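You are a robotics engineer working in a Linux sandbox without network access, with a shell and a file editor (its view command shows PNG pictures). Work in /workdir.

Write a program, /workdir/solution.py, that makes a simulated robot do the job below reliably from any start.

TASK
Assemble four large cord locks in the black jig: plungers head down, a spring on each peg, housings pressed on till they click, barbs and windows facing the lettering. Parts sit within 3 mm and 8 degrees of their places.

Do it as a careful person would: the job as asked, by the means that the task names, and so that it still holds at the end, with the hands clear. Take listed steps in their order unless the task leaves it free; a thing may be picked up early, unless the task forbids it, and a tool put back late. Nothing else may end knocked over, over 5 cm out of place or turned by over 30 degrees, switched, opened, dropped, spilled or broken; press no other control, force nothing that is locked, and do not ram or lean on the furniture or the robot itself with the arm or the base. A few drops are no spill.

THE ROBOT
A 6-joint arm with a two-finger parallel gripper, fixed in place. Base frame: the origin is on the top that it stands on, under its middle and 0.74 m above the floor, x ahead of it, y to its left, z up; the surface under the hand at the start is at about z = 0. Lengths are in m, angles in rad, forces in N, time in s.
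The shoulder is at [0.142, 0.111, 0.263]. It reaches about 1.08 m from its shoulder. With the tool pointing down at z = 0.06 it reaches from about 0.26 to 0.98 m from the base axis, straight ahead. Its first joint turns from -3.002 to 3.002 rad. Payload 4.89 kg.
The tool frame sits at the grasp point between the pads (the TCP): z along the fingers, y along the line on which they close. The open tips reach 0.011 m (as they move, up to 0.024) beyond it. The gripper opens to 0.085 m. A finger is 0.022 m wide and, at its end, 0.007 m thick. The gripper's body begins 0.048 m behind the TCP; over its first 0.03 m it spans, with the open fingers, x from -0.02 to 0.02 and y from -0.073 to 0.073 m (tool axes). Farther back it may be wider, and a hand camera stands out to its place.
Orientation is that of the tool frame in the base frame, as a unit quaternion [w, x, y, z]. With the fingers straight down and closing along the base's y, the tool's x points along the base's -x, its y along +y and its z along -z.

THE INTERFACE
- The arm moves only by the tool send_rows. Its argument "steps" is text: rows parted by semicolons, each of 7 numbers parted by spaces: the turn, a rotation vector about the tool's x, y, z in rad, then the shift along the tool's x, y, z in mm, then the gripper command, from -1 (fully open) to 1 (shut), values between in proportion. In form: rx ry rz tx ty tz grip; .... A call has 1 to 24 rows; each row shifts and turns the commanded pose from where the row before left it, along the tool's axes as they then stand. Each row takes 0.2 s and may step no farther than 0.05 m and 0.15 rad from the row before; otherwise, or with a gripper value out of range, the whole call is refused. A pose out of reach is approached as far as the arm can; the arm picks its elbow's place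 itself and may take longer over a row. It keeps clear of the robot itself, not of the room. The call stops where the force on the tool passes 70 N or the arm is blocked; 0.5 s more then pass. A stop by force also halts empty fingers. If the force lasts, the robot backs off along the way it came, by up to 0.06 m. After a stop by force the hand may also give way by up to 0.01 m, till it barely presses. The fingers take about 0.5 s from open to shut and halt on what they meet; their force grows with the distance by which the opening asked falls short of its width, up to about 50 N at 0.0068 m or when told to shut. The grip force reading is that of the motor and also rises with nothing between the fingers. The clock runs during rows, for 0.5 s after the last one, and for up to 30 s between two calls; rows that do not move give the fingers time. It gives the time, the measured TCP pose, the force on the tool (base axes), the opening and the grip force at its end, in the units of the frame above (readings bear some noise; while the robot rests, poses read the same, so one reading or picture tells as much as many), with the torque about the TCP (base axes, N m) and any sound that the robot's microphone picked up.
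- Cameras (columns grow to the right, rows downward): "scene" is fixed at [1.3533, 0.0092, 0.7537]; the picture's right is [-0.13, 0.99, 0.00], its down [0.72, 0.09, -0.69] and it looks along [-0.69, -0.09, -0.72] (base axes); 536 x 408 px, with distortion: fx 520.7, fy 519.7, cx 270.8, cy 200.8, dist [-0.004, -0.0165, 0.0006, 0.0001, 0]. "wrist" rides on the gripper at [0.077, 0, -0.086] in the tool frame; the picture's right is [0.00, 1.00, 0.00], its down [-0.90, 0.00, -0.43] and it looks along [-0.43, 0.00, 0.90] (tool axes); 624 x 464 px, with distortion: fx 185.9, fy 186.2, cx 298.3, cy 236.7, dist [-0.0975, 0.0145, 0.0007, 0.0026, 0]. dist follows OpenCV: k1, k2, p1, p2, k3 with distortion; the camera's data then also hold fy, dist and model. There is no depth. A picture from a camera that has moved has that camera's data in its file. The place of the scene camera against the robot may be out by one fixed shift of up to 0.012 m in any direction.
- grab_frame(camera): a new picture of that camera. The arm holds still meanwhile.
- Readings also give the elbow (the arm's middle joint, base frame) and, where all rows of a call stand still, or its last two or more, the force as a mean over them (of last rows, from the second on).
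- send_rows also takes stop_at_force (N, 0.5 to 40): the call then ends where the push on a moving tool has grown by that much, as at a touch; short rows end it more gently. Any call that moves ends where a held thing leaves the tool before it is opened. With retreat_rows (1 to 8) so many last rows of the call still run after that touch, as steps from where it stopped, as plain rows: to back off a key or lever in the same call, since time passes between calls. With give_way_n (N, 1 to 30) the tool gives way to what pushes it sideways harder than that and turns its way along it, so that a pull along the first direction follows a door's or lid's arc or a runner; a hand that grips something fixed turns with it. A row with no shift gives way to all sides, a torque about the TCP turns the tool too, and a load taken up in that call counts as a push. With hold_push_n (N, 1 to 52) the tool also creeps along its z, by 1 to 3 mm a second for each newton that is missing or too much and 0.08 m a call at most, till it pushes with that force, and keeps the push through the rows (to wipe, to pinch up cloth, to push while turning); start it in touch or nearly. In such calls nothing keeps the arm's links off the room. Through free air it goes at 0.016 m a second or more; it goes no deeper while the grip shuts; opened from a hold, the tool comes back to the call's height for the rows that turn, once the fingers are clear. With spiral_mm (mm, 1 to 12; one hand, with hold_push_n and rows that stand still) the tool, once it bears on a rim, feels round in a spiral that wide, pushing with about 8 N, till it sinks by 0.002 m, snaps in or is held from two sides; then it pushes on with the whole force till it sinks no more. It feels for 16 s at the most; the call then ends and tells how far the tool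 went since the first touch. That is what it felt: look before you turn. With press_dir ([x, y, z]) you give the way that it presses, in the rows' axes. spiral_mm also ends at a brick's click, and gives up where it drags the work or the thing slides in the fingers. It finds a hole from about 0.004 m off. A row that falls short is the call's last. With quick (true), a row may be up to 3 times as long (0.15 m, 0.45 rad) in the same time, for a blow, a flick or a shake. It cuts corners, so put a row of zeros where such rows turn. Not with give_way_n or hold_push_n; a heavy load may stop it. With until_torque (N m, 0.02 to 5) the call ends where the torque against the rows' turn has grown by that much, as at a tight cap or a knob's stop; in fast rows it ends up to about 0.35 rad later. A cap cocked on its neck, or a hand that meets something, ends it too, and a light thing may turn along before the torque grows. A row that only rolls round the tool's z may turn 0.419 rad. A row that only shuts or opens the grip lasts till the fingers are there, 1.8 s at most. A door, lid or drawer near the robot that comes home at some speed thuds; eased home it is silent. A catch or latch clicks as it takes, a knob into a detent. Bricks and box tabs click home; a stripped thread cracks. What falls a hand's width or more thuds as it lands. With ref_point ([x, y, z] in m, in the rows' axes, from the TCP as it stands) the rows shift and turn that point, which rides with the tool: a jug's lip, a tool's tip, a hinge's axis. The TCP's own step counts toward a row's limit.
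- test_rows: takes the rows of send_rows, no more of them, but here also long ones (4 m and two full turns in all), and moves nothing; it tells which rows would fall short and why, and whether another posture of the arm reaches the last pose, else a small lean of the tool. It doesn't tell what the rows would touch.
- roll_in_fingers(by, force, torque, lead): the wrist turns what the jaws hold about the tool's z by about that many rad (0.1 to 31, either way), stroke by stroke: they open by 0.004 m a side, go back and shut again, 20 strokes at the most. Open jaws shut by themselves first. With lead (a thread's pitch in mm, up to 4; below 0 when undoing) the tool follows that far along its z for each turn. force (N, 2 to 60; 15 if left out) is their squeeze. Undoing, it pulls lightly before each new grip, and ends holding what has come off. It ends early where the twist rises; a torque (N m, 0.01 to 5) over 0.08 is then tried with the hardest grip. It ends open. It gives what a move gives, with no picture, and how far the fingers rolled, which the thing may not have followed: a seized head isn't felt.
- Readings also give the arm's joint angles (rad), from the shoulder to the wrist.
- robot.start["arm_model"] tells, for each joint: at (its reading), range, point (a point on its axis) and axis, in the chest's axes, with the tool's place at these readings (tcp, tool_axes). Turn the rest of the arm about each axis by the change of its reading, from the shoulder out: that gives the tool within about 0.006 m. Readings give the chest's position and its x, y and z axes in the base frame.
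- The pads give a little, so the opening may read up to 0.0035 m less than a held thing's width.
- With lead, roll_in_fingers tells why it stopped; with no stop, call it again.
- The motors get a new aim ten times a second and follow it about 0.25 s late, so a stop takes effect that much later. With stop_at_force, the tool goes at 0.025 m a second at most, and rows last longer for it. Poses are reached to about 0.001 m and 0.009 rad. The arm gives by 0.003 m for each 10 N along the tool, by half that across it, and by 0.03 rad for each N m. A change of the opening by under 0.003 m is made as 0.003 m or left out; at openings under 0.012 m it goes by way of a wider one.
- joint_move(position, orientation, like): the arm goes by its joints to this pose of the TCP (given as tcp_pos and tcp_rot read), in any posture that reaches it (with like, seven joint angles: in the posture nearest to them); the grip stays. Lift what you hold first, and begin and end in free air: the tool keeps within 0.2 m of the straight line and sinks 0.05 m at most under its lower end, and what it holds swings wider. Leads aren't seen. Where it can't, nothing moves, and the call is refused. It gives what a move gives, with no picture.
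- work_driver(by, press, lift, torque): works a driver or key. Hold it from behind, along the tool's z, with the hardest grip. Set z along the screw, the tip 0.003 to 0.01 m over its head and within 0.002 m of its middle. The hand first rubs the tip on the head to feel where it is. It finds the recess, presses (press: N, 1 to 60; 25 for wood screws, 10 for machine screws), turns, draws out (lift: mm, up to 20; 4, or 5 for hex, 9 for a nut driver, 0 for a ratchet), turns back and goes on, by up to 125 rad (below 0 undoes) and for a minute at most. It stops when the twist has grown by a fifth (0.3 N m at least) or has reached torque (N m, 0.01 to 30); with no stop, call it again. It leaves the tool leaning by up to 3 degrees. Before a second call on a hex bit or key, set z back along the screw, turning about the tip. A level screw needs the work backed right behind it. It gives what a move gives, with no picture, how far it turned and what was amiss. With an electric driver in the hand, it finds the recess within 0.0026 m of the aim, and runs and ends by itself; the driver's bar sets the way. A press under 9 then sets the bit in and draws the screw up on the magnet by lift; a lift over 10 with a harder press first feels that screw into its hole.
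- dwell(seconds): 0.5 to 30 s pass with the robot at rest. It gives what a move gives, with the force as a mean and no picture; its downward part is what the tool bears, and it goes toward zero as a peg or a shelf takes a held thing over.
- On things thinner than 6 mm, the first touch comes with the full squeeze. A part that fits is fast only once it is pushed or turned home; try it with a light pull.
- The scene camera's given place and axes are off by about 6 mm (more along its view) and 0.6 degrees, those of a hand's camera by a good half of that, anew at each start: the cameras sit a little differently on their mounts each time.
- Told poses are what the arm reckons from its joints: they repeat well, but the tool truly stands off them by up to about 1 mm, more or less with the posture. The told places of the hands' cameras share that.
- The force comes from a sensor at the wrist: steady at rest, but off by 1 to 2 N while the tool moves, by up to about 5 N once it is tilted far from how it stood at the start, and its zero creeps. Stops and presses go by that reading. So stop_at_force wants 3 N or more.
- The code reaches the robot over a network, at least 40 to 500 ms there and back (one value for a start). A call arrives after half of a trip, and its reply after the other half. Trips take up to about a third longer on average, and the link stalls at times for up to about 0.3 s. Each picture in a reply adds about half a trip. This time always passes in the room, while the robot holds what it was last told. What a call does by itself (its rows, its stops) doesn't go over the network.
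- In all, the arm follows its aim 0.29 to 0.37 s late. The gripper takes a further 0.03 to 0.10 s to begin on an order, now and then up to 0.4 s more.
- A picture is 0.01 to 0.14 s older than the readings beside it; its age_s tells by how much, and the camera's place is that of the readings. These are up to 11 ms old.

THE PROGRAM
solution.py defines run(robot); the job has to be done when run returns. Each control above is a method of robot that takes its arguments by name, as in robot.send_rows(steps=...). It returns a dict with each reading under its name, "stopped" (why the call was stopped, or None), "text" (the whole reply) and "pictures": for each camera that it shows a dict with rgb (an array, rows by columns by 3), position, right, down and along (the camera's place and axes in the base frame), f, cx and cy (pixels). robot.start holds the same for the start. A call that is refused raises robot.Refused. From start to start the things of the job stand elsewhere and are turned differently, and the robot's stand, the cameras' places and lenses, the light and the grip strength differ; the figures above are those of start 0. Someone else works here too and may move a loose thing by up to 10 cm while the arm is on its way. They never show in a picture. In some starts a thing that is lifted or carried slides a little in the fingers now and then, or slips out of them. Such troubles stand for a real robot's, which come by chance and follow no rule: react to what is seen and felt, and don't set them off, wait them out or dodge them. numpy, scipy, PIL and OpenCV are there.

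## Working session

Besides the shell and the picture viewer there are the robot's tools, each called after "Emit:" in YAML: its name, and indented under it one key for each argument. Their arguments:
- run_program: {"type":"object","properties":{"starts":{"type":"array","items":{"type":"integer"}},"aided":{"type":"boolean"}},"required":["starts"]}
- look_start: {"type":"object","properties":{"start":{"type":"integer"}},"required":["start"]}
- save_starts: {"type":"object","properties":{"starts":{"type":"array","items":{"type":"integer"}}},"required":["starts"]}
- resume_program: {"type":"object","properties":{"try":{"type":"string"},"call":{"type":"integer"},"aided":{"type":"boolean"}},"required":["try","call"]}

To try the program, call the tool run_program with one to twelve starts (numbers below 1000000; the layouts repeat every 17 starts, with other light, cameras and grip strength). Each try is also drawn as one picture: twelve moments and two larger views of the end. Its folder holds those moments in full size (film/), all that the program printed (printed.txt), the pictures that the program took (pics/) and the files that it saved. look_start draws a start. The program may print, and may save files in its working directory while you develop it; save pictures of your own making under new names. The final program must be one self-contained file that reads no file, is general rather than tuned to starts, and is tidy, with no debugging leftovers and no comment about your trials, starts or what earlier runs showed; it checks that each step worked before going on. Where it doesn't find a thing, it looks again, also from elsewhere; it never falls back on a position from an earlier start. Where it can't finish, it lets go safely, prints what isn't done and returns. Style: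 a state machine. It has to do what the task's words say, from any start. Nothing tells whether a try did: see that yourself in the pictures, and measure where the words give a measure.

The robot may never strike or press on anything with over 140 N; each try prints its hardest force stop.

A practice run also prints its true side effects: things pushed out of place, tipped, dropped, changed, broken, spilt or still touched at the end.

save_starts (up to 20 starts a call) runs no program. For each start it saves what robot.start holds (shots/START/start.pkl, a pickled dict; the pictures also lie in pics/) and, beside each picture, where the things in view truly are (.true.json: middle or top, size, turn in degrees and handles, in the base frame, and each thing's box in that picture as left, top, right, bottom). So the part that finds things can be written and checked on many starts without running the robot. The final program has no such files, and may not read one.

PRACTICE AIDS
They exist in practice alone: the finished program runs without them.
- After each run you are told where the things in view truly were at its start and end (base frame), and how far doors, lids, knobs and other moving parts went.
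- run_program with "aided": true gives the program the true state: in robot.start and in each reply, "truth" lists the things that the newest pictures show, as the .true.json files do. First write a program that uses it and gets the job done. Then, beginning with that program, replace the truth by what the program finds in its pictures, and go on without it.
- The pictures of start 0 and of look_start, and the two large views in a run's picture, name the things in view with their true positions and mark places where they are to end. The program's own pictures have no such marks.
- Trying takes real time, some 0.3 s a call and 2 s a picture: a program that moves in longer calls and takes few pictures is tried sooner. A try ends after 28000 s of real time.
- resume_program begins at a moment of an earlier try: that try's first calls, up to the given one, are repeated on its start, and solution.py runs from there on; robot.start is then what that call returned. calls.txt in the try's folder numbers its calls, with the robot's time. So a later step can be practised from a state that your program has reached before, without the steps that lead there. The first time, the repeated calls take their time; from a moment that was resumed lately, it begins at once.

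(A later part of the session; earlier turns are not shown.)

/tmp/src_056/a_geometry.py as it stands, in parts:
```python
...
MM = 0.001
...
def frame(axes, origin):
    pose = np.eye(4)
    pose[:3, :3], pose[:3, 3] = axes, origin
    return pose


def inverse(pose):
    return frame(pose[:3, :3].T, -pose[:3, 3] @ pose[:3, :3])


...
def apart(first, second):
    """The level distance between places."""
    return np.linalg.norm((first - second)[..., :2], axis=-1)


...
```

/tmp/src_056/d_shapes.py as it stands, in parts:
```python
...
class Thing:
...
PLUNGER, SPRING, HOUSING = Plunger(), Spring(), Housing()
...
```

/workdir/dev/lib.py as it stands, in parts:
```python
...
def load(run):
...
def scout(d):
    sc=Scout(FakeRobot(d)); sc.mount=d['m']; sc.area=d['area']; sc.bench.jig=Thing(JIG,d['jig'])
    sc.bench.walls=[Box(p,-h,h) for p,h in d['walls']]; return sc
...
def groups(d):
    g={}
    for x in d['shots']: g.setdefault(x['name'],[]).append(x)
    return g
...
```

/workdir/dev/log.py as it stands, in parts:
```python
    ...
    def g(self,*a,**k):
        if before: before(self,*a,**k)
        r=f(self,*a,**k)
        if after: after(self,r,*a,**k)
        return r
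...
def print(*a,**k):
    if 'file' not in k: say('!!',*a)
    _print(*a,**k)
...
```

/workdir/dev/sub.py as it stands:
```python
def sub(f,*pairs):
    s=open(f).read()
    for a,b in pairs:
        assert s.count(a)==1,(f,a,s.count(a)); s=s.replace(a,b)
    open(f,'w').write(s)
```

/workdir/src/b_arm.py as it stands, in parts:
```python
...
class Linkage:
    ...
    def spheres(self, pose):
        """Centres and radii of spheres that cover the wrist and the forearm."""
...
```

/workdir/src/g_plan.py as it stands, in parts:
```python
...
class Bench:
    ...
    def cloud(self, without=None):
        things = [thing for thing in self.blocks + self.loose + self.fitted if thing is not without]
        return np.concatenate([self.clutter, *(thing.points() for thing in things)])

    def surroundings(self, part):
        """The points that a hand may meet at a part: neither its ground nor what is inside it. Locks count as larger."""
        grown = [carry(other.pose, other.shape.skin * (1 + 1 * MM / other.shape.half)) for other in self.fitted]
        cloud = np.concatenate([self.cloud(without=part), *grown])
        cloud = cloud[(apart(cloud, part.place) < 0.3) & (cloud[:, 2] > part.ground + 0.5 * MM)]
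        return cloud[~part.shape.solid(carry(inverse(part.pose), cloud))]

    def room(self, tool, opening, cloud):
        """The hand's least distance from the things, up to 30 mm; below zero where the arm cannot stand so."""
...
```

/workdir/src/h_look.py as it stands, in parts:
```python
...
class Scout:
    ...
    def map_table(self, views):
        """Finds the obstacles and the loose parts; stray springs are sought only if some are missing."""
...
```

```bash
cd /workdir; cat mk.sh; ls runs 2>/dev/null | tail; ls
```

```text
#!/bin/bash
cd /workdir; if [ "$1" = final ]; then cat src/*.py > solution.py; else cat src/*.py dev/rec.py dev/log.py $1 > solution.py; fi; python -c "import solution" && wc -l solution.py
059_start208
060_start208
061_start208
062_start212
062_start213
062_start214
062_start215
062_start216
062_start217
063_start212
dev
mk.sh
pics
runs
shots
solution.py
src
start0
```

```bash
cd /workdir; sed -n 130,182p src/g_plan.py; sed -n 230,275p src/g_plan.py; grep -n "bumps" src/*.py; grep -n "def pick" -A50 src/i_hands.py
```

```text
        """The poses of springs on the rack's pins."""
        rack = self.spring_rack
        return [rack.pose @ on_table(x, 0, np.pi / 2, SPRING_RACK.size[2] + SPRING.half[2]) for x in PINS] if rack else []

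    def on_pin(self, spring):
        return any(apart(spring.place, pin[:3, 3]) < 3 * MM for pin in self.pins())

    def seat(self, lock, shape):
        """Where a part belongs: the plunger in the slot, the others over the plunger as it was measured."""
        place = carry(self.jig.pose, (lock.slot, 0, 0)) if shape is PLUNGER else lock.parts[0].place
        return on_table(*place[:2], heading(self.jig.pose), shape.seat_height)

    def lies_on(self, lock, part):
        """Whether a loose part reaches into the space above a lock's slot."""
        space = Box(self.jig.pose @ shift(lock.slot), (-0.026, -0.017, 0.023), (0.026, 0.017, 0.08))
        return space.distance(part.points()).min() < 0

    def boxes(self):
        return [box for block in self.blocks for box in block.boxes()]

    def floor(self, plan):
        """The height of the surface in each cell."""
        heights = np.zeros(plan.shape)
        for block in self.blocks:
            heights[block.boxes()[0].distance(plan.at(1 * MM)) < 0] = block.shape.size[2]
        return heights

    def floors_near(self, point, margin):
        """The heights of the surfaces that something near this point may rest on."""
        near = [block for block in self.blocks if block.boxes()[0].distance(np.r_[point[:2], 5 * MM]) < margin]
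        return [0.0] + [floor for block in near for floor in block.shape.floors]

    def ground_under(self, part):
        lowest = part.points()[:, 2].min()
        return max([0.0] + [floor for floor in self.floors_near(part.place, 2 * MM) if floor < lowest + 2 * MM])

    def open_table(self, plan, margin):
        """The cells around the jig and in the arm's range that keep this margin from bulky things."""
        return np.all([self.bulk_distance(plan.points) > margin + 5 * MM, np.linalg.norm(plan.points, axis=-1) > 0.27,
                       apart(plan.points, self.jig.place) < 0.42, *(wall.distance(plan.points) > 0 for wall in self.walls)], 0)

    def cloud(self, without=None):
        things = [thing for thing in self.blocks + self.loose + self.fitted if thing is not without]
        return np.concatenate([self.clutter, *(thing.points() for thing in things)])

    def surroundings(self, part):
        """The points that a hand may meet at a part: neither its ground nor what is inside it. Locks count as larger."""
        grown = [carry(other.pose, other.shape.skin * (1 + 1 * MM / other.shape.half)) for other in self.fitted]
        cloud = np.concatenate([self.cloud(without=part), *grown])
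        cloud = cloud[(apart(cloud, part.place) < 0.3) & (cloud[:, 2] > part.ground + 0.5 * MM)]
        return cloud[~part.shape.solid(carry(inverse(part.pose), cloud))]

    def room(self, tool, opening, cloud):
    def approach_room(self, part, grasp, cloud):
        """Picks the opening for a grasp, and gives the room that the hand has on its way in; less where it has failed."""
        tool = grasp.tool(part.pose)
        if not self.linkage.reaches(raised(tool, 0.08)):
            return -1.0
        rooms = {}
        closed = self.room(tool, grasp.width, cloud)
        if min(self.room(tool @ shift(slip), grasp.width, part.points()) for slip in (-1.5 * MM, 1.5 * MM)) < -0.8 * MM:
            return -1.0
        for opening in grasp.width + np.array([12, 8, 5.5]) * MM:
            if closed > -3 * MM and underside(tool, opening) > part.ground + 0.3 * MM:
                poses = [nudge(tool, np.r_[grasp.away * back, 0, 0, 0]) for back in (0, 0.012, 0.035)]
                rooms[opening] = min(closed, *(self.room(pose, opening, cloud) for pose in poses),
                                     1 * MM + self.room(tool, opening, part.points()))
        grasp.opening = max(rooms, key=rooms.get, default=0.0)
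        failures = sum(np.linalg.norm((tool - failed)[:3, 3]) < 7 * MM
                       and np.abs((tool * failed)[:3, 1:3].sum(0)).min() > np.cos(14 * DEG) for failed in self.failed_picks)
        return min(rooms.get(grasp.opening, -1.0), AMPLE_ROOM) - 2 * MM * failures

    def best_transfer(self, part, options, destination, least_room):
        """Of the options (cost, grasp, way to rest), the cheapest for which there is room at both ends."""
        cloud = self.surroundings(part)
        best, least, refused = None, np.inf, 0
        for cost, grasp, rest in sorted(options, key=lambda option: option[0])[:1200]:
            if cost >= least or refused > 12:
                break
            room = self.approach_room(part, grasp, cloud)
            cost += 0.5 * (AMPLE_ROOM - room) / MM
            if room > least_room and cost < least:
                target = destination(grasp, rest)
                if target is None:
                    refused += 1
                else:
                    best, least = (grasp, target), cost
        return best

    def free_place(self, part, grasp, rest, onward=()):
        """Where the held part can be set down in this attitude, with space all around it and for the onward grasps."""
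        cloud = self.cloud(without=part)
        distances = cKDTree(cloud[:, :2]).query(self.spots[:, :2])[0]
        uses = (apart(self.spots[:, None], self.used_spots) < 0.015).sum(1)
        costs = (apart(self.spots, part.place) + 0.5 * apart(self.spots, self.jig.place) + 0.02 * uses
                 + 8 * np.maximum(0.07 - distances, 0) + 2.5 * np.maximum(0.2 - self.bulk_distance(self.spots), 0))
        roll = self.linkage.roll(grasp.tool(part.pose))

        def roomy(grasp, target):
src/g_plan.py:104:        self.racks, self.loose, self.walls, self.failed_picks, self.bumps = [], [], [], [], []
src/g_plan.py:184:        shunned = any(apart(tool[:3, 3], bump) < 0.03 and tool[2, 3] < bump[2] + 0.025 for bump in self.bumps)
src/h_look.py:41:        """Runs through the waypoints. Where the arm bumps into something, that place is shunned from then on."""
src/h_look.py:45:            self.bench.bumps.append(self.arm.pose[:3, 3])
32:    def pick(self, part, grasp):
33-        arm, tool = self.arm, grasp.tool(part.pose)
34-        hover = nudge(tool, np.r_[grasp.away * 0.035, 0, 0, 0])
35-        self.set_fingers(grasp.opening)
36-        self.travel(hover)
37-        if part.shape is not SPRING and not self.still_there(part):
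38-            raise Setback(f"the {part.shape.name} has moved")
39-        self.bench.failed_picks.append(tool)
40-        if not arm.settle(hover) or arm.feel(tool, 4, stride=2 * MM) > 1.5 * MM:
41-            raise Setback("something is in the way of the fingers")
42-        if not part.upright and underside(tool, grasp.width) < part.ground + 2 * MM:
43-            tool = raised(tool, self.feel_ground(part, tool))
44-            if part.shape is not SPRING or slant(-tool[:3, 2]) < 10 * DEG:  # a spring would roll under a raised corner
45-                arm.settle(tool)
46-        miss = gap(arm.pose, tool)[:3] @ tool[:3, :3]
47-        grasp.held = shift(miss[0], 0, miss[2]) @ grasp.held
48-        arm.set_opening(0.0)
49-        self.load = part, grasp
50-        self.check_load()
51-        self.bench.loose.remove(part)
52-        arm.stride = arm.LOADED_STRIDE
53-        arm.move(nudge(arm.aim, np.r_[grasp.away * 0.02, 0, 0, 0]))
54-        self.check_load()
55-        self.bench.failed_picks.pop()
56-
57-    def carry_to(self, tool):
58-        self.travel(tool, OVERHANG)
59-        self.check_load()
60-
61-    def release(self):
62-        arm, (_, grasp) = self.arm, self.load
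63-        arm.set_opening(grasp.opening)
64-        self.load, arm.stride = None, arm.FREE_STRIDE
65-        arm.back_off(EZ, 0.04)
66-
67-    def set_down(self, target, leeway=0.012):
68-        """Lowers the held part till it touches, and lets go if that is within the leeway above the table."""
69-        arm, (part, grasp) = self.arm, self.load
70-        tool = grasp.tool(target)
71-        self.bench.used_spots = np.r_[self.bench.used_spots, [target[:3, 3]]]
72-        self.carry_to(raised(tool, 0.035))
73-        left = arm.feel(raised(tool, 6 * MM), 3, stride=2 * MM)
74-        self.check_load()
75-        if left + 6 * MM > leeway:
76-            self.bench.spots = self.bench.spots[apart(self.bench.spots, target[:3, 3]) > 0.08]
77-            raise Setback("the free spot is taken")
78-        if not left:
79-            arm.feel(raised(tool, -5 * MM), 3)
80-        self.check_load()
81-        self.release()
82-        part.pose, part.ground, part.merit, part.passed_over = target, 0.0, 0.8, False
```

```bash
cd /workdir; grep -n "class Linkage" -A95 src/b_arm.py; cat dev/lib.py; cat dev/t_mc.py
```

```text
41:class Linkage:
42-    """Where the arm's links stand for a tool pose, in its elbow-up posture."""
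43-    UPPER_ARM, FOREARM, SIDE_STEP, WRIST_LINK, WRIST_ACROSS, HAND = 0.425, 0.392, 0.134, 0.1, 0.127, 0.242
44-    ROLL_LIMIT = 3.0
45-
46-    def __init__(self, start):
47-        self.shoulder = np.add(start["chest position"], start["arm_model"]["point"][0])
48-
49-    def _wrist(self, pose):
50-        centre = pose[:3, 3] - self.HAND * pose[:3, 2]
51-        out = centre - self.shoulder
52-        pan = np.arctan2(out[1], out[0]) - np.arcsin(min(1.0, self.SIDE_STEP / np.hypot(*out[:2])))
53-        side = np.array([-np.sin(pan), np.cos(pan), 0.0])
54-        return centre, side, unit(np.cross(pose[:3, 2], side))
55-
56-    def roll(self, pose):
57-        """The last joint's angle."""
58-        link = self._wrist(pose)[2]
59-        return np.arctan2(link @ pose[:3, 1], -link @ pose[:3, 0])
60-
61-    def _joints(self, pose):
62-        centre, side, link = self._wrist(pose)
63-        knuckle = centre - self.WRIST_LINK * link
64-        wrist = knuckle - self.WRIST_ACROSS * side
65-        return centre, knuckle, wrist, side
66-
67-    def spare_reach(self, pose):
68-        centre, knuckle, wrist, _ = self._joints(pose)
69-        span = np.linalg.norm(wrist - self.shoulder)
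70-        inmost = min(np.hypot(*point[:2]) for point in (pose[:3, 3], centre, knuckle))
71-        return min(self.UPPER_ARM + self.FOREARM - span, span - 0.25, inmost - 0.26)
72-
73-    def reaches(self, pose):
74-        return self.spare_reach(pose) > 6 * MM and abs(self.roll(pose)) < self.ROLL_LIMIT
75-
76-    def spheres(self, pose):
77-        """Centres and radii of spheres that cover the wrist and the forearm."""
78-        centre, knuckle, wrist, side = self._joints(pose)
79-        out = wrist - self.shoulder
80-        span = np.linalg.norm(out)
81-        along = (self.UPPER_ARM ** 2 - self.FOREARM ** 2 + span ** 2) / (2 * span)
82-        rise = np.sqrt(max(self.UPPER_ARM ** 2 - along ** 2, 0.0))
83-        elbow = self.shoulder + along * out / span + rise * unit(np.cross(out, side))
84-        axis, link = pose[:3, 2], unit(centre - knuckle)
85-        centres = [centre + 0.08 * axis, centre + 0.04 * axis, centre, centre - 0.03 * axis,
86-                   centre - 0.05 * link, knuckle, knuckle - 0.03 * link, knuckle - 0.06 * side,
87-                   wrist, wrist - 0.02 * side]
88-        centres += [wrist + share * (elbow - wrist) for share in (-0.09, 0.12, 0.24, 0.36, 0.5)]
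89-        return np.array(centres), np.full(len(centres), 0.05)
90-
91-    def path(self, start, end):
92-        """Poses along a straight line; the hand rolls the way that its last joint allows."""
93-        swing = np.cross(start[:3, 2], end[:3, 2])
94-        swing = unit(swing) * np.arctan2(np.linalg.norm(swing), start[:3, 2] @ end[:3, 2])
95-        travel = end[:3, 3] - start[:3, 3]
96-        first, last = self.roll(start), self.roll(end)
97-        pan = np.arccos(np.clip(self._wrist(start)[1] @ self._wrist(end)[1], -1, 1))
98-        turning = np.linalg.norm(swing) + abs(last - first) + pan
99-        count = int(max(np.linalg.norm(travel) / 0.04, turning / 0.13)) + 1
100-        poses = []
101-        for share in np.arange(1, count + 1) / count:
102-            pose = nudge(start, share * np.r_[travel, swing])
103-            poses.append(pose @ turn(EZ * (first + share * (last - first) - self.roll(pose))))
104-        return poses
105-
106-
107-class Arm:
108-    """Moves the tool by rows, and keeps track of the pose that they command."""
109-    FREE_STRIDE, LOADED_STRIDE = 0.042, 0.016
110-
111-    def __init__(self, robot):
112-        self.robot = robot
113-        self.linkage = Linkage(robot.start)
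114-        self.reading = robot.start
115-        self.aim = self.pose
116-        self.opening = FULL_OPENING
117-        self.stride = self.FREE_STRIDE
118-        self.snaps = 0
119-
120-    @property
121-    def pose(self):
122-        w, x, y, z = self.reading["tcp_rot"]
123-        return frame(Rotation.from_quat([x, y, z, w]).as_matrix(), self.reading["tcp_pos"])
124-
125-    @property
126-    def width(self):
127-        return self.reading["gripper_width"]
128-
129-    @property
130-    def force(self):
131-        return np.array(self.reading["contact_force"])
132-
133-    @property
134-    def fell_short(self):
135-        return "out of reach" in self.reading["text"]
136-
import glob,pickle,json,sys,time
for f in sorted(glob.glob('/workdir/src/*.py')): exec(compile(open(f).read(),f,'exec'))
def loadpic(f):
    d=json.load(open(f[:-4]+'.json')); d={k:(np.array(v) if isinstance(v,list) else v) for k,v in d.items()}
    d['rgb']=cv2.imread(f)[:,:,::-1].copy(); return d
def tile(ims,cols,out='/tmp/m.png'):
    ims=[np.clip(i,0,255).astype(np.uint8) for i in ims]; ims=[i if i.ndim==3 else np.dstack([i]*3) for i in ims]
    h=max(i.shape[0] for i in ims);w=max(i.shape[1] for i in ims)
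    ims=[cv2.copyMakeBorder(i,0,h-i.shape[0],0,w-i.shape[1],0) for i in ims]
    while len(ims)%cols: ims.append(ims[0]*0)
    cv2.imwrite(out,np.vstack([np.hstack(ims[i:i+cols]) for i in range(0,len(ims),cols)])[:,:,::-1])
np.set_printoptions(precision=2,suppress=True,linewidth=160)
def he0():
    m=Mount(); x=np.load('/workdir/dev/he0.npy'); m.correct(np.r_[x[3:],x[:3]]); return m
def pv(f,m,op=0.085): return View(pickle.load(open(f,'rb'))['pictures']['wrist'],m,op)
def overlay(view,items,size=300,pad=8,boxes=(),center=None,gamma=1):
    E=[find_edges(view,s,p,0.0015,boxes) for s,p in items]
    uv=np.vstack([view.project(e.points) for e in E]) if center is None else view.project(center)
    if len(uv)==0: return np.zeros((size,size,3),np.uint8)
    lo=np.clip(uv.min(0)-pad,0,None);hi=np.minimum(uv.max(0)+pad,view.rgb.shape[1::-1]);sc=size/max((hi-lo).max(),1)
    M=np.array([[sc,0,-lo[0]*sc],[0,sc,-lo[1]*sc]])
    im=cv2.warpAffine((255*(view.rgb/255)**gamma).astype(np.uint8),M,tuple(np.maximum(((hi-lo)*sc).astype(int),1).tolist()),flags=cv2.INTER_CUBIC)
    for e in E:
        for p,q,w in zip(view.project(e.points),view.project(e.points+e.offset[:,None]*e.outward),e.weight):
            a=tuple(((p-lo)*sc).round().astype(int).tolist());b=tuple(((q-lo)*sc).round().astype(int).tolist())
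            if w>.2: cv2.line(im,a,b,(255,0,255),1)
            cv2.circle(im,a,1,(0,255,0) if w>.2 else (255,0,0),-1)
    return im
def show(p): return '[%s | %s]'%(' '.join('%.2f'%v for v in p[:3,3]/MM),' '.join('%.1f'%v for v in Rotation.from_matrix(p[:3,:3]).as_euler('ZYX',degrees=True)))
STARTS=(0,1,3,6,9,11,13,14,15)
def dataset(s):
    d=pickle.load(open(f'/workdir/runs/008_start{s}/data.pkl','rb')); m=Mount()
    return d,m,{x['name']:View(x['pic'],m,0.085) for x in d['shots']}
def shots(run):
    return {x['name']:x for x in pickle.load(open(glob.glob(f'/workdir/runs/{run}*/data.pkl')[0],'rb'))}
def crop(x,c=(298,290),r=70,sc=4):
    im=x['pic']['rgb'] if isinstance(x,dict) else x
    im=np.asarray(im)[max(c[1]-r,0):c[1]+r,max(c[0]-r,0):c[0]+r]
    return cv2.resize(im,None,fx=sc,fy=sc,interpolation=cv2.INTER_CUBIC)
def drawbox(im,view,box,sc=1,col=(0,255,0),off=(0,0)):
    import itertools
    C=np.array(list(itertools.product((-1,1),repeat=3)))
    for a in C:
        for b in C:
            if np.abs(a-b).sum()==2 and tuple(a)<tuple(b):
                uv=view.project(carry(box.pose,np.linspace(a,b,12)*box.half)); uv=uv[uv[:,0]>-900]
                if len(uv)>1: cv2.polylines(im,[(((uv-off)+.5)*sc).astype(np.int32)],False,col,1)
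def truthparts(d):
    out=[]
    for t in d['truth']:
        if t['name']=='large lock plunger' and t['tilt']==0: out.append((PLUNGER,on_table(*t['centre'][:2],t['yaw']*DEG,.01075)))
        if t['name']=='large lock housing' and t['tilt']==90 and t['centre'][2]<.0075: out.append((HOUSING,on_table(*t['centre'][:2],t['yaw']*DEG,.007)@turn(EX*np.pi/2)))
    return out
def calibrated(s):
    import os
    d,m,V=dataset(s); f=f'/workdir/dev/cal{s}.pkl'
    if os.path.exists(f): m.offset,jig=pickle.load(open(f,'rb')); return d,m,V,jig
    cv=[V[k] for k in ('c0','c1','c2','c3','c4','c5')]
    plan=Plan(d['jig'],(-.17,-.08),(.17,.08),2*MM)
    sc,p=find_block(JIG,plan,cv[:3],heading(d['jig'])+np.arange(-8,9,2)*DEG)
    things=[[JIG,p,spread_of(10,.2,.05,5)]]
    calibrate(m,things,cv+[V['s1'],V['s2']],(8,6,4,3,2,1.5,1.5,1,1))
    things+=[[sh,p,spread_of(3,.2,1,5)] for sh,p in truthparts(d)]
    calibrate(m,things,list(V.values()),(3,2,1.5,1,1,1))
    pickle.dump((m.offset,things[0][1]),open(f,'wb')); return d,m,V,things[0][1]
def load(run):
    d=pickle.load(open(glob.glob(f'/workdir/runs/{run}/data.pkl')[0],'rb')); m=Mount(); m.offset=d['mount']
    if glob.glob(f'/workdir/runs/{run}/cal.pkl'): m.offset,d['jig']=pickle.load(open(f'/workdir/runs/{run}/cal.pkl','rb'))
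    for x in d['shots']: x['view']=View(x['pic'],m,x['read']['gripper_width'])
    d['m']=m; T={}
    for x in d['shots']:
        if x['name'] in('high','over','jig'):
            for t in x['truth'] or []: T[(t['name'],tuple(t['centre']))]=t
    d['truth']=list(T.values()); return d
def vs(d,*names): return [x['view'] for x in d['shots'] if x['name'] in names]
class FakeRobot:
    def __init__(s,d): s.start=d['start']
def scout(d):
    sc=Scout(FakeRobot(d)); sc.mount=d['m']; sc.area=d['area']; sc.bench.jig=Thing(JIG,d['jig'])
    sc.bench.walls=[Box(p,-h,h) for p,h in d['walls']]; return sc
def judge(th,truth):
    T=[t for t in truth if t['name'] in('large lock plunger','large lock housing')]
    t=min(T,key=lambda t:np.linalg.norm(th.place-t['centre'])); c=carry(th.pose,[0,0,.0016 if th.shape is PLUNGER else 0])
    tilt=np.degrees(np.arccos(np.clip(th.pose[2,2],-1,1)))
    ok=th.shape.name in t['name'] and np.linalg.norm(c-t['centre'])<.0025 and min(abs(tilt-t['tilt']),abs(180-tilt-t['tilt']) if th.shape is HOUSING else 99)<7
    return ok,'%s %.2f(%.2f) d%s tilt %.0f/%d %s'%(th.shape.name[0].upper(),th.merit,th.agreement,np.round((c-t['centre'])/MM,1),tilt,t['tilt'],t['name'][11]),np.linalg.norm(c-t['centre'])
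def vcrop(v,c,r=.03,size=200,gain=1):
    uv=v.project(np.array([c,c+v.pose[:3,0]*r])); k=np.linalg.norm(uv[1]-uv[0]); sc=size/2/k
    M=np.array([[sc,0,size/2-uv[0,0]*sc],[0,sc,size/2-uv[0,1]*sc]]); return cv2.warpAffine(v.rgb*gain,M,(size,size),flags=cv2.INTER_CUBIC)
def groups(d):
    g={}
    for x in d['shots']: g.setdefault(x['name'],[]).append(x)
    return g
def springs_of(d):
    T={}
    for x in d['shots']:
        if x['name']=='after':
            for t in x['truth']:
                if t['name']=='large lock spring': T[tuple(np.round(t['centre'],2))]=t
    return list(T.values())
def topmap(sc,V,extra=(),out='/tmp/m.png'):
    b=sc.bench; plan=sc.table_plan(1*MM); P=plan.at(0)
    im=np.dstack([np.nan_to_num(mosaic(V,'light',P)[1])]*3); im=np.clip(im/np.percentile(im,97),0,1)**.6*255; im=np.ascontiguousarray(im.astype(np.uint8))
    def px(p): q=(carry(inverse(plan.pose),p)[...,:2]-plan.low)/plan.pitch; return q
    for p,q in zip(b.clutter,px(b.clutter)): cv2.circle(im,(int(q[0]),int(q[1])),1,(255,0,0) if p[2]>.02 else (255,255,0),-1)
    for q in px(b.spots): cv2.circle(im,(int(q[0]),int(q[1])),1,(0,255,0),-1)
    for p,col in extra:
        q=px(p); cv2.circle(im,(int(q[0]),int(q[1])),4,col,-1)
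    cv2.imwrite(out,im[:,:,::-1])
import os; os.environ['OMP_NUM_THREADS']=os.environ['OPENBLAS_NUM_THREADS']='1'
exec(open('/workdir/dev/lib.py').read())
from multiprocessing import Pool
cv2.setNumThreads(1)
N=int(sys.argv[1])
def bench_of(run):
    f='/workdir/dev/bench_%s.pkl'%run
    if not os.path.exists(f):
        d=load(run); sc=scout(d); b=sc.bench; g=groups(d)
        k=[k for k in g if k.startswith('calibrate')][0]; V=[x['view'] for x in g[k]][:-7]
        sc.map_table(V)
        pickle.dump(dict(d={k:d[k] for k in('start','area','jig','walls')},clutter=b.clutter,spots=b.spots,bulk=b.bulk_map[1],racks=[(r.shape.name,r.pose) for r in b.racks]),open(f,'wb'))
    c=pickle.load(open(f,'rb')); c['d']['m']=Mount(); sc=scout(c['d']); b=sc.bench
    b.clutter,b.spots,b.bulk_map=c['clutter'],c['spots'],(sc.table_plan(3*MM),c['bulk'])
    b.racks=[Thing({x.name:x for x in(SPRING_RACK,PLUNGER_RACK,HOUSING_RACK)}[n],p) for n,p in c['racks']]
    return sc,None
def work(run):
    sc,V=bench_of(run); b=sc.bench; rng=np.random.default_rng(int(run[-3:])); out=[]
    front=np.sign((b.jig.place-b.walls[0].pose[:3,3])@b.jig.pose[:3,1]) if b.walls else 1
    while len(out)<N:
        shape=[PLUNGER,HOUSING,HOUSING,SPRING][rng.integers(4)]
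        for l in b.locks:
            l.parts=[]
            for s in ORDER[:ORDER.index(shape)]: l.parts.append(Thing(s,b.seat(l,s)))
        rests=shape.upright()+shape.flat()+([shape.upright()[0]@turn(EX*np.pi)] if shape is HOUSING else [])
        i=rng.integers(len(rests))
        xy=carry(b.jig.pose,(rng.uniform(-.27,.27),front*rng.uniform(-.2,.2),0))
        p=Thing(shape,on_table(*xy[:2],rng.uniform(-np.pi,np.pi))@rests[i],.8,.8)
        P=p.points()
        if any(w.distance(P).min()<0 for w in b.walls) or any(x.distance(P).min()<0 for x in b.boxes()) or b.bulk_distance(P).min()<3*MM: continue
        if cKDTree(b.clutter[:,:2]).query(P[:,:2])[0].min()<2*MM: continue
        b.loose=[p]; t=time.process_time(); pose=p.pose.copy()
        how='fit' if b.plan_fitting(p,b.seat(b.locks[1],shape)) else None
        if not how:
            pl=b.plan_move(p); how=pl and ('up' if Thing(shape,pl[1]).upright else 'move')
        if not how and hasattr(b,'plan_drag'): how=b.plan_drag(p) and 'drag'
        near=dict(wall=min(w.distance(P).min() for w in b.walls),bulk=b.bulk_distance(P).min(),block=min(x.distance(P).min() for x in b.boxes()),clut=cKDTree(b.clutter[:,:2]).query(P[:,:2])[0].min(),reach=b.linkage.spare_reach(tool_pose(p.place+EZ*.02,0)))
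        out.append((run,shape.name,i,pose,how,time.process_time()-t,near))
    return out
def redo(run):
    sc,V=bench_of(run); b=sc.bench; out=[]
    for r in pickle.load(open('/tmp/mc0.pkl','rb')):
        if r[0]!=run or r[4]: continue
        shape={x.name:x for x in ORDER}[r[1]]
        for l in b.locks:
            l.parts=[]
            for s in ORDER[:ORDER.index(shape)]: l.parts.append(Thing(s,b.seat(l,s)))
        p=Thing(shape,r[3].copy(),.8,.8); b.loose=[p]; how=''; t=time.process_time()
        for k in range(4):
            if b.plan_fitting(p,b.seat(b.locks[1],shape)) or b.plan_move(p): how+='move'; break
            pl=b.plan_drag(p)
            if not pl: how=None if not how else how+'STUCK'; break
            e=carry(pl[0],[[x,0,tip_reach(0)] for x in(-.011,.011)]); assert abs(e[:,2].min()-p.points()[:,2].max())<.0012
            how+='drag '; p.pose=shift(*pl[1])@p.pose
        out.append((*r[:4],how,time.process_time()-t,r[6]))
    return out
if N==0: work=redo
if __name__=='__main__':
    R=sum(Pool(2,maxtasksperchild=1).map(work,sys.argv[2:],1),[]); pickle.dump(R,open('/tmp/mc.pkl','wb'))
    from collections import Counter
    for key in sorted({(r[1],r[2]) for r in R}): print(key,dict(Counter(r[4] for r in R if (r[1],r[2])==key)),'t max %.1f'%max(r[5] for r in R if (r[1],r[2])==key))
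    for r in R:
        if not r[4]: print(r[0][-3:],r[1],r[2],np.round(r[3][:2,3]/MM).astype(int),'yaw %.0f'%(heading(r[3])/DEG),{k:round(v/MM) for k,v in r[6].items() if v<.08})
```

```bash
cd /workdir; ls runs/062_start212; grep -n -i "blocked" -B6 -A3 runs/062_start212/log.txt | cut -c1-220 | head -60; cat dev/log.py
```

```text
calls.txt
data.pkl
film
film.png
log.txt
pics
printed.txt
solution.py
46- 201  384 == review 0 plunger
47- 201  384 == clear 0 plunger
48- 207  413 insp plunger [780.9 -142.4 25.1 | -67.1 0.0 90.0] 0.82 lead 0.0 gr 22 true [ 780 -144   25] y113 t90 d[ 0.5 -1.  -0.1]
49- 207  413 == move 0 plunger
50- 207  413 pick w31.6 o43.6 tilt 55 camz 0.82 held [-6.6 0.0 24.7 | 90.0 0.0 -145.0] under 22.5
51- 211  424    there True 0.88 [-0.39 -0.38 -0.  ]
52: 213  428    STOP stopped in row 8: the arm was blocked (forearm on something outside); the commanded pose is now the measured one [] w 43.6 None
53- 213  428    feel left 41.3 under 64.3 xy [ 0.67 -2.24] F [ 0.7 -6.2 -0.4] 
54- 213  428 !! move: something is in the way of the fingers
55- 213  428 == recover 0 plunger
--
58- 241  476 == review 0 plunger
59- 241  476 == clear 0 plunger
60- 247  506 insp plunger [781.1 -142.5 25.1 | -66.9 0.0 90.0] 0.80 lead 0.0 gr 22 true [ 780 -144   25] y113 t90 d[ 0.4 -0.9 -0.1]
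61- 247  506 == move 0 plunger
62- 247  506 pick w31.6 o43.6 tilt 55 camz 0.82 held [-6.6 -0.0 24.7 | 90.0 0.0 -145.0] under 22.5
63- 251  517    there True 0.88 [-0.47 -0.04  0.  ]
64: 254  523    STOP stopped in row 9: the arm was blocked (forearm on something outside); the commanded pose is now the measured one [] w 43.6 None
65- 254  523    feel left 39.3 under 62.1 xy [ 1.4  -2.64] F [ 0.3 -5.9 -0.4] 
66- 254  523 !! move: something is in the way of the fingers
67- 254  523 == recover 0 plunger
def _wrap(cls,name,before=None,after=None):
    f=getattr(cls,name)
    def g(self,*a,**k):
        if before: before(self,*a,**k)
        r=f(self,*a,**k)
        if after: after(self,r,*a,**k)
        return r
    setattr(cls,name,g)
G={}
def say(*a): print('%4d %4.0f'%(G['R'].calls,G['R'].last['t']),*a,file=G['log'],flush=True)
def near(kind,p):
    T=[t for t in G['R'].truth or [] if t['name']=='large lock '+kind]
    if not T: return 'no truth'
    t=min(T,key=lambda t:np.linalg.norm(p-t['centre'])); return 'true %s y%d t%d d%s'%(np.round(np.array(t['centre'])*1000).astype(int),t['yaw'],t['tilt'],np.round((t['centre']-p)/MM,1))
def mid(shape,pose): return carry(pose,[0,0,.0016 if shape is PLUNGER else 0])
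for n in [s.name.lower() for s in State]:
    _wrap(Job,n,before=lambda j,n=n:(setattr(G['R'],'tag','%s%d'%(n,G['R'].calls)),say('==',n,j.lock and j.bench.locks.index(j.lock),j.part and j.part.shape.name) if n not in('choose','inspect','check') else 0))
_wrap(Job,'calibrate',after=lambda j,r:say('jig',show(j.bench.jig.pose),'mount',show(j.worker.mount.offset),[(p.shape.name[0],round(float(p.merit),2)) for p in j.bench.loose]))
_wrap(Job,'calibrate',after=lambda j,r:setattr(G['R'],'ready',True))
_wrap(Job,'survey',after=lambda j,r:say([(p.shape.name[0],round(float(p.merit),2),*np.round(p.place[:2]/MM).astype(int).tolist()) for p in j.bench.loose]))
_wrap(Scout,'inspect',after=lambda w,p,_:say('insp',p.shape.name,show(p.pose),'%.2f'%p.merit,'lead %.1f'%G.get('lead',0),'gr %.0f'%(p.ground/MM),near(p.shape.name,mid(p.shape,p.pose))) if p else say('insp NONE for',_.shape.name,show(_.pose),'%.2f'%_.merit))
_rm=read_marks
def read_marks(*a): G['lead']=_rm(*a); return G['lead']
_fp=fit_pose
def fit_pose(*a,**k): G['fit']=_fp(*a,**k); return G['fit']
def _gr(w,p,g):
    t=g.tool(p.pose); say('pick w%.1f o%.1f'%(g.width/MM,g.opening/MM),'tilt %.0f'%(slant(-t[:3,2])/DEG),'camz %.2f'%t[2,0],'held',show(g.held),'under %.1f'%(underside(t,g.width)/MM))
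def _inhand(w,tag):
    if not G['R'].truth: return
    p,g=w.load; G['R'].tag='hand_'+tag; v=w.snap(); G['R'].shots[-1].update(held=g.held.copy(),kind=p.shape.name); pose=w.arm.pose@g.held
    say('  ',tag,'w %.1f'%(w.arm.width/MM),show(pose),near(p.shape.name,mid(p.shape,pose)))
_wrap(Worker,'pick',before=_gr,after=lambda w,r,p,g:_inhand(w,'lifted'))
_wrap(Worker,'carry_to',after=lambda w,r,t:_inhand(w,'carried'))
_wrap(Worker,'still_there',after=lambda w,r,p:say('   there',r,'%.2f'%G['fit'].agreement,(G['fit'].place-p.place)/MM))
_wrap(Arm,'feel',after=lambda a,r,goal,*x,**k:say('   feel left %.1f'%(r/MM),'under %.1f'%(underside(a.pose,max(a.opening,round(a.width,3)))/MM),'xy',gap(goal,a.pose)[:2]/MM,'F',a.force,a.reading.get('heard') or '') if r else 0)
_wrap(Arm,'push',after=lambda a,r,f,*w:say('   push',f,'under %.1f'%(underside(a.pose,0)/MM),a.force,a.reading.get('heard')))
_wrap(Arm,'follow',after=lambda a,r,*x,**k:say('   STOP',a.reading['stopped'],[l for l in a.reading['text'].split('\n') if 'reach' in l],'w %.1f'%(a.width/MM),a.reading.get('heard')) if not r and ('stop_at_force' not in k or 'force on the tool chang' not in str(a.reading['stopped'])) else (say('   heard',a.reading['heard']) if a.reading.get('heard') else 0))
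_wrap(Worker,'sits_well',after=lambda w,r,p,seat:say('seated',p.shape.name,r,show(inverse(seat)@p.pose),'%.2f'%p.agreement,'lead %.1f'%G['lead'],near(p.shape.name,mid(p.shape,p.pose))))
_print=print
def print(*a,**k):
    if 'file' not in k: say('!!',*a)
    _print(*a,**k)
def run(robot):
    R=G['R']=Rec(robot); G['log']=open('log.txt','w'); job=Job(R); job.MOST_SETBACKS=SETBACKS; job.troubles=job.troubles[:2]; t=time.process_time()
    try: job.run()
    finally:
        b=job.bench; print('clicked',sum(l.clicked for l in b.locks),'setbacks',job.setbacks,'cpu %d'%(time.process_time()-t))
        print('calls',R.calls,'pics',len(R.shots),'t %d'%R.last['t']); R.save(mount=job.worker.mount.offset,jig=b.jig and b.jig.pose,area=job.worker.area,walls=[(w.pose,w.half) for w in b.walls],start={k:v for k,v in robot.start.items() if k!='pictures'})
SETBACKS=14
```

```bash
cd /workdir; cat > /tmp/t.py <<'E'
exec(open('/workdir/dev/lib.py').read())
d=load('062_start212'); sc=scout(d); b=sc.bench; g=groups(d)
k=[k for k in g if k.startswith('calibrate')][0]; V=[x['view'] for x in g[k]][:-7]
sc.map_table(V)
pose=frame(Rotation.from_euler('ZYX',[-67.1,0,90],degrees=True).as_matrix(),np.array([780.9,-142.4,25.1])*MM)
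held=frame(Rotation.from_euler('ZYX',[90,0,-145],degrees=True).as_matrix(),np.array([-6.6,0,24.7])*MM)
p=Thing(PLUNGER,pose); p.ground=.022; b.loose=[p]
tool=pose@inverse(held)
t=time.process_time(); S=b.surroundings(p); print('near',len(S),b.room(tool,.0436,S)/MM)
C=b.cloud(without=p); C=C[C[:,2]>p.ground+.0005]; print('all',len(C),b.room(tool,.0436,C)/MM)
c,r=b.linkage.spheres(tool); print(apart(c,p.place))
for name,cl in (('near',S),('all',C)):
    t=time.process_time()
    for i in range(50): b.room(tool,.0436,cl)
    print(name,(time.process_time()-t)/50)
p.ground=0; print(len(b.surroundings(p)),len(b.cloud()))
E
python /tmp/t.py; grep -n "surroundings" src/*.py
```

```text
near 48 21.568137414732682
all 7116 -51.239965182059215
[0.15 0.18 0.21 0.24 0.24 0.26 0.28 0.31 0.37 0.38 0.36 0.37 0.38 0.39 0.4 ]
near 0.0003077764800000082
all 0.0032634113599999993
17288 28118
src/g_plan.py:175:    def surroundings(self, part):
src/g_plan.py:251:        cloud = self.surroundings(part)
src/g_plan.py:304:        cloud, skin = self.surroundings(part), part.points()
```

```bash
cd /workdir; python - <<'E'
exec(open('dev/sub.py').read())
sub('src/g_plan.py',
('''        """The points that a hand may meet at a part: neither its ground nor what is inside it. Locks count as larger."""''',
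 '''        """The points that the arm may meet at a part: neither its ground nor what is inside it. Locks count as larger."""'''),
('''        cloud = cloud[(apart(cloud, part.place) < 0.3) & (cloud[:, 2] > part.ground + 0.5 * MM)]
''','''        reach = np.where(cloud[:, 2] > 0.03, 0.5, 0.3)  # tall things can also meet the forearm
        cloud = cloud[(apart(cloud, part.place) < reach) & (cloud[:, 2] > part.ground + 0.5 * MM)]
'''))
E
python /tmp/t.py; time python dev/t_mc.py 30 039_start100 039_start102 039_start103 039_start104 039_start105 039_start106 039_start107 039_start108
```

```text
near 2263 -51.239965182059215
all 7116 -51.239965182059215
[0.15 0.18 0.21 0.24 0.24 0.26 0.28 0.31 0.37 0.38 0.36 0.37 0.38 0.39 0.4 ]
near 0.00113581056000001
all 0.0032138523599999757
19503 28118
('housing', np.int64(0)) {'drag': 1, 'fit': 22, 'up': 7} t max 10.0
('housing', np.int64(1)) {'up': 18, 'move': 18} t max 7.5
('housing', np.int64(2)) {'drag': 2, 'move': 11, 'up': 15} t max 30.9
('housing', np.int64(3)) {'move': 29, 'drag': 3} t max 74.9
('plunger', np.int64(0)) {'fit': 6, 'up': 4, 'move': 1} t max 11.2
('plunger', np.int64(1)) {'move': 9, 'up': 10, 'drag': 1} t max 2.5
('plunger', np.int64(2)) {'move': 17, 'up': 6, 'drag': 1} t max 2.7
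('spring', np.int64(0)) {'up': 7, 'fit': 15, None: 1} t max 44.5
('spring', np.int64(1)) {'move': 14, 'up': 5, 'drag': 1} t max 17.4
('spring', np.int64(2)) {'move': 9, 'up': 7} t max 5.1
107 spring 0 [ 621 -123] yaw 112 {'block': 1}
real	6m33.227s
user	12m17.001s
sys	0m27.058s
```

```bash
cd /workdir; ./mk.sh final; cp -r src /tmp/src_final1; grep -n "open(\|pickle\|truth\|import " solution.py
```

```text
2478 solution.py
5:from dataclasses import dataclass, field
6:from enum import Enum, auto
7:from functools import cached_property, lru_cache
8:from itertools import islice, product
9:from typing import Callable
11:import cv2
12:import numpy as np
13:from scipy import ndimage
14:from scipy.optimize import least_squares
15:from scipy.spatial import cKDTree
16:from scipy.spatial.transform import Rotation
```

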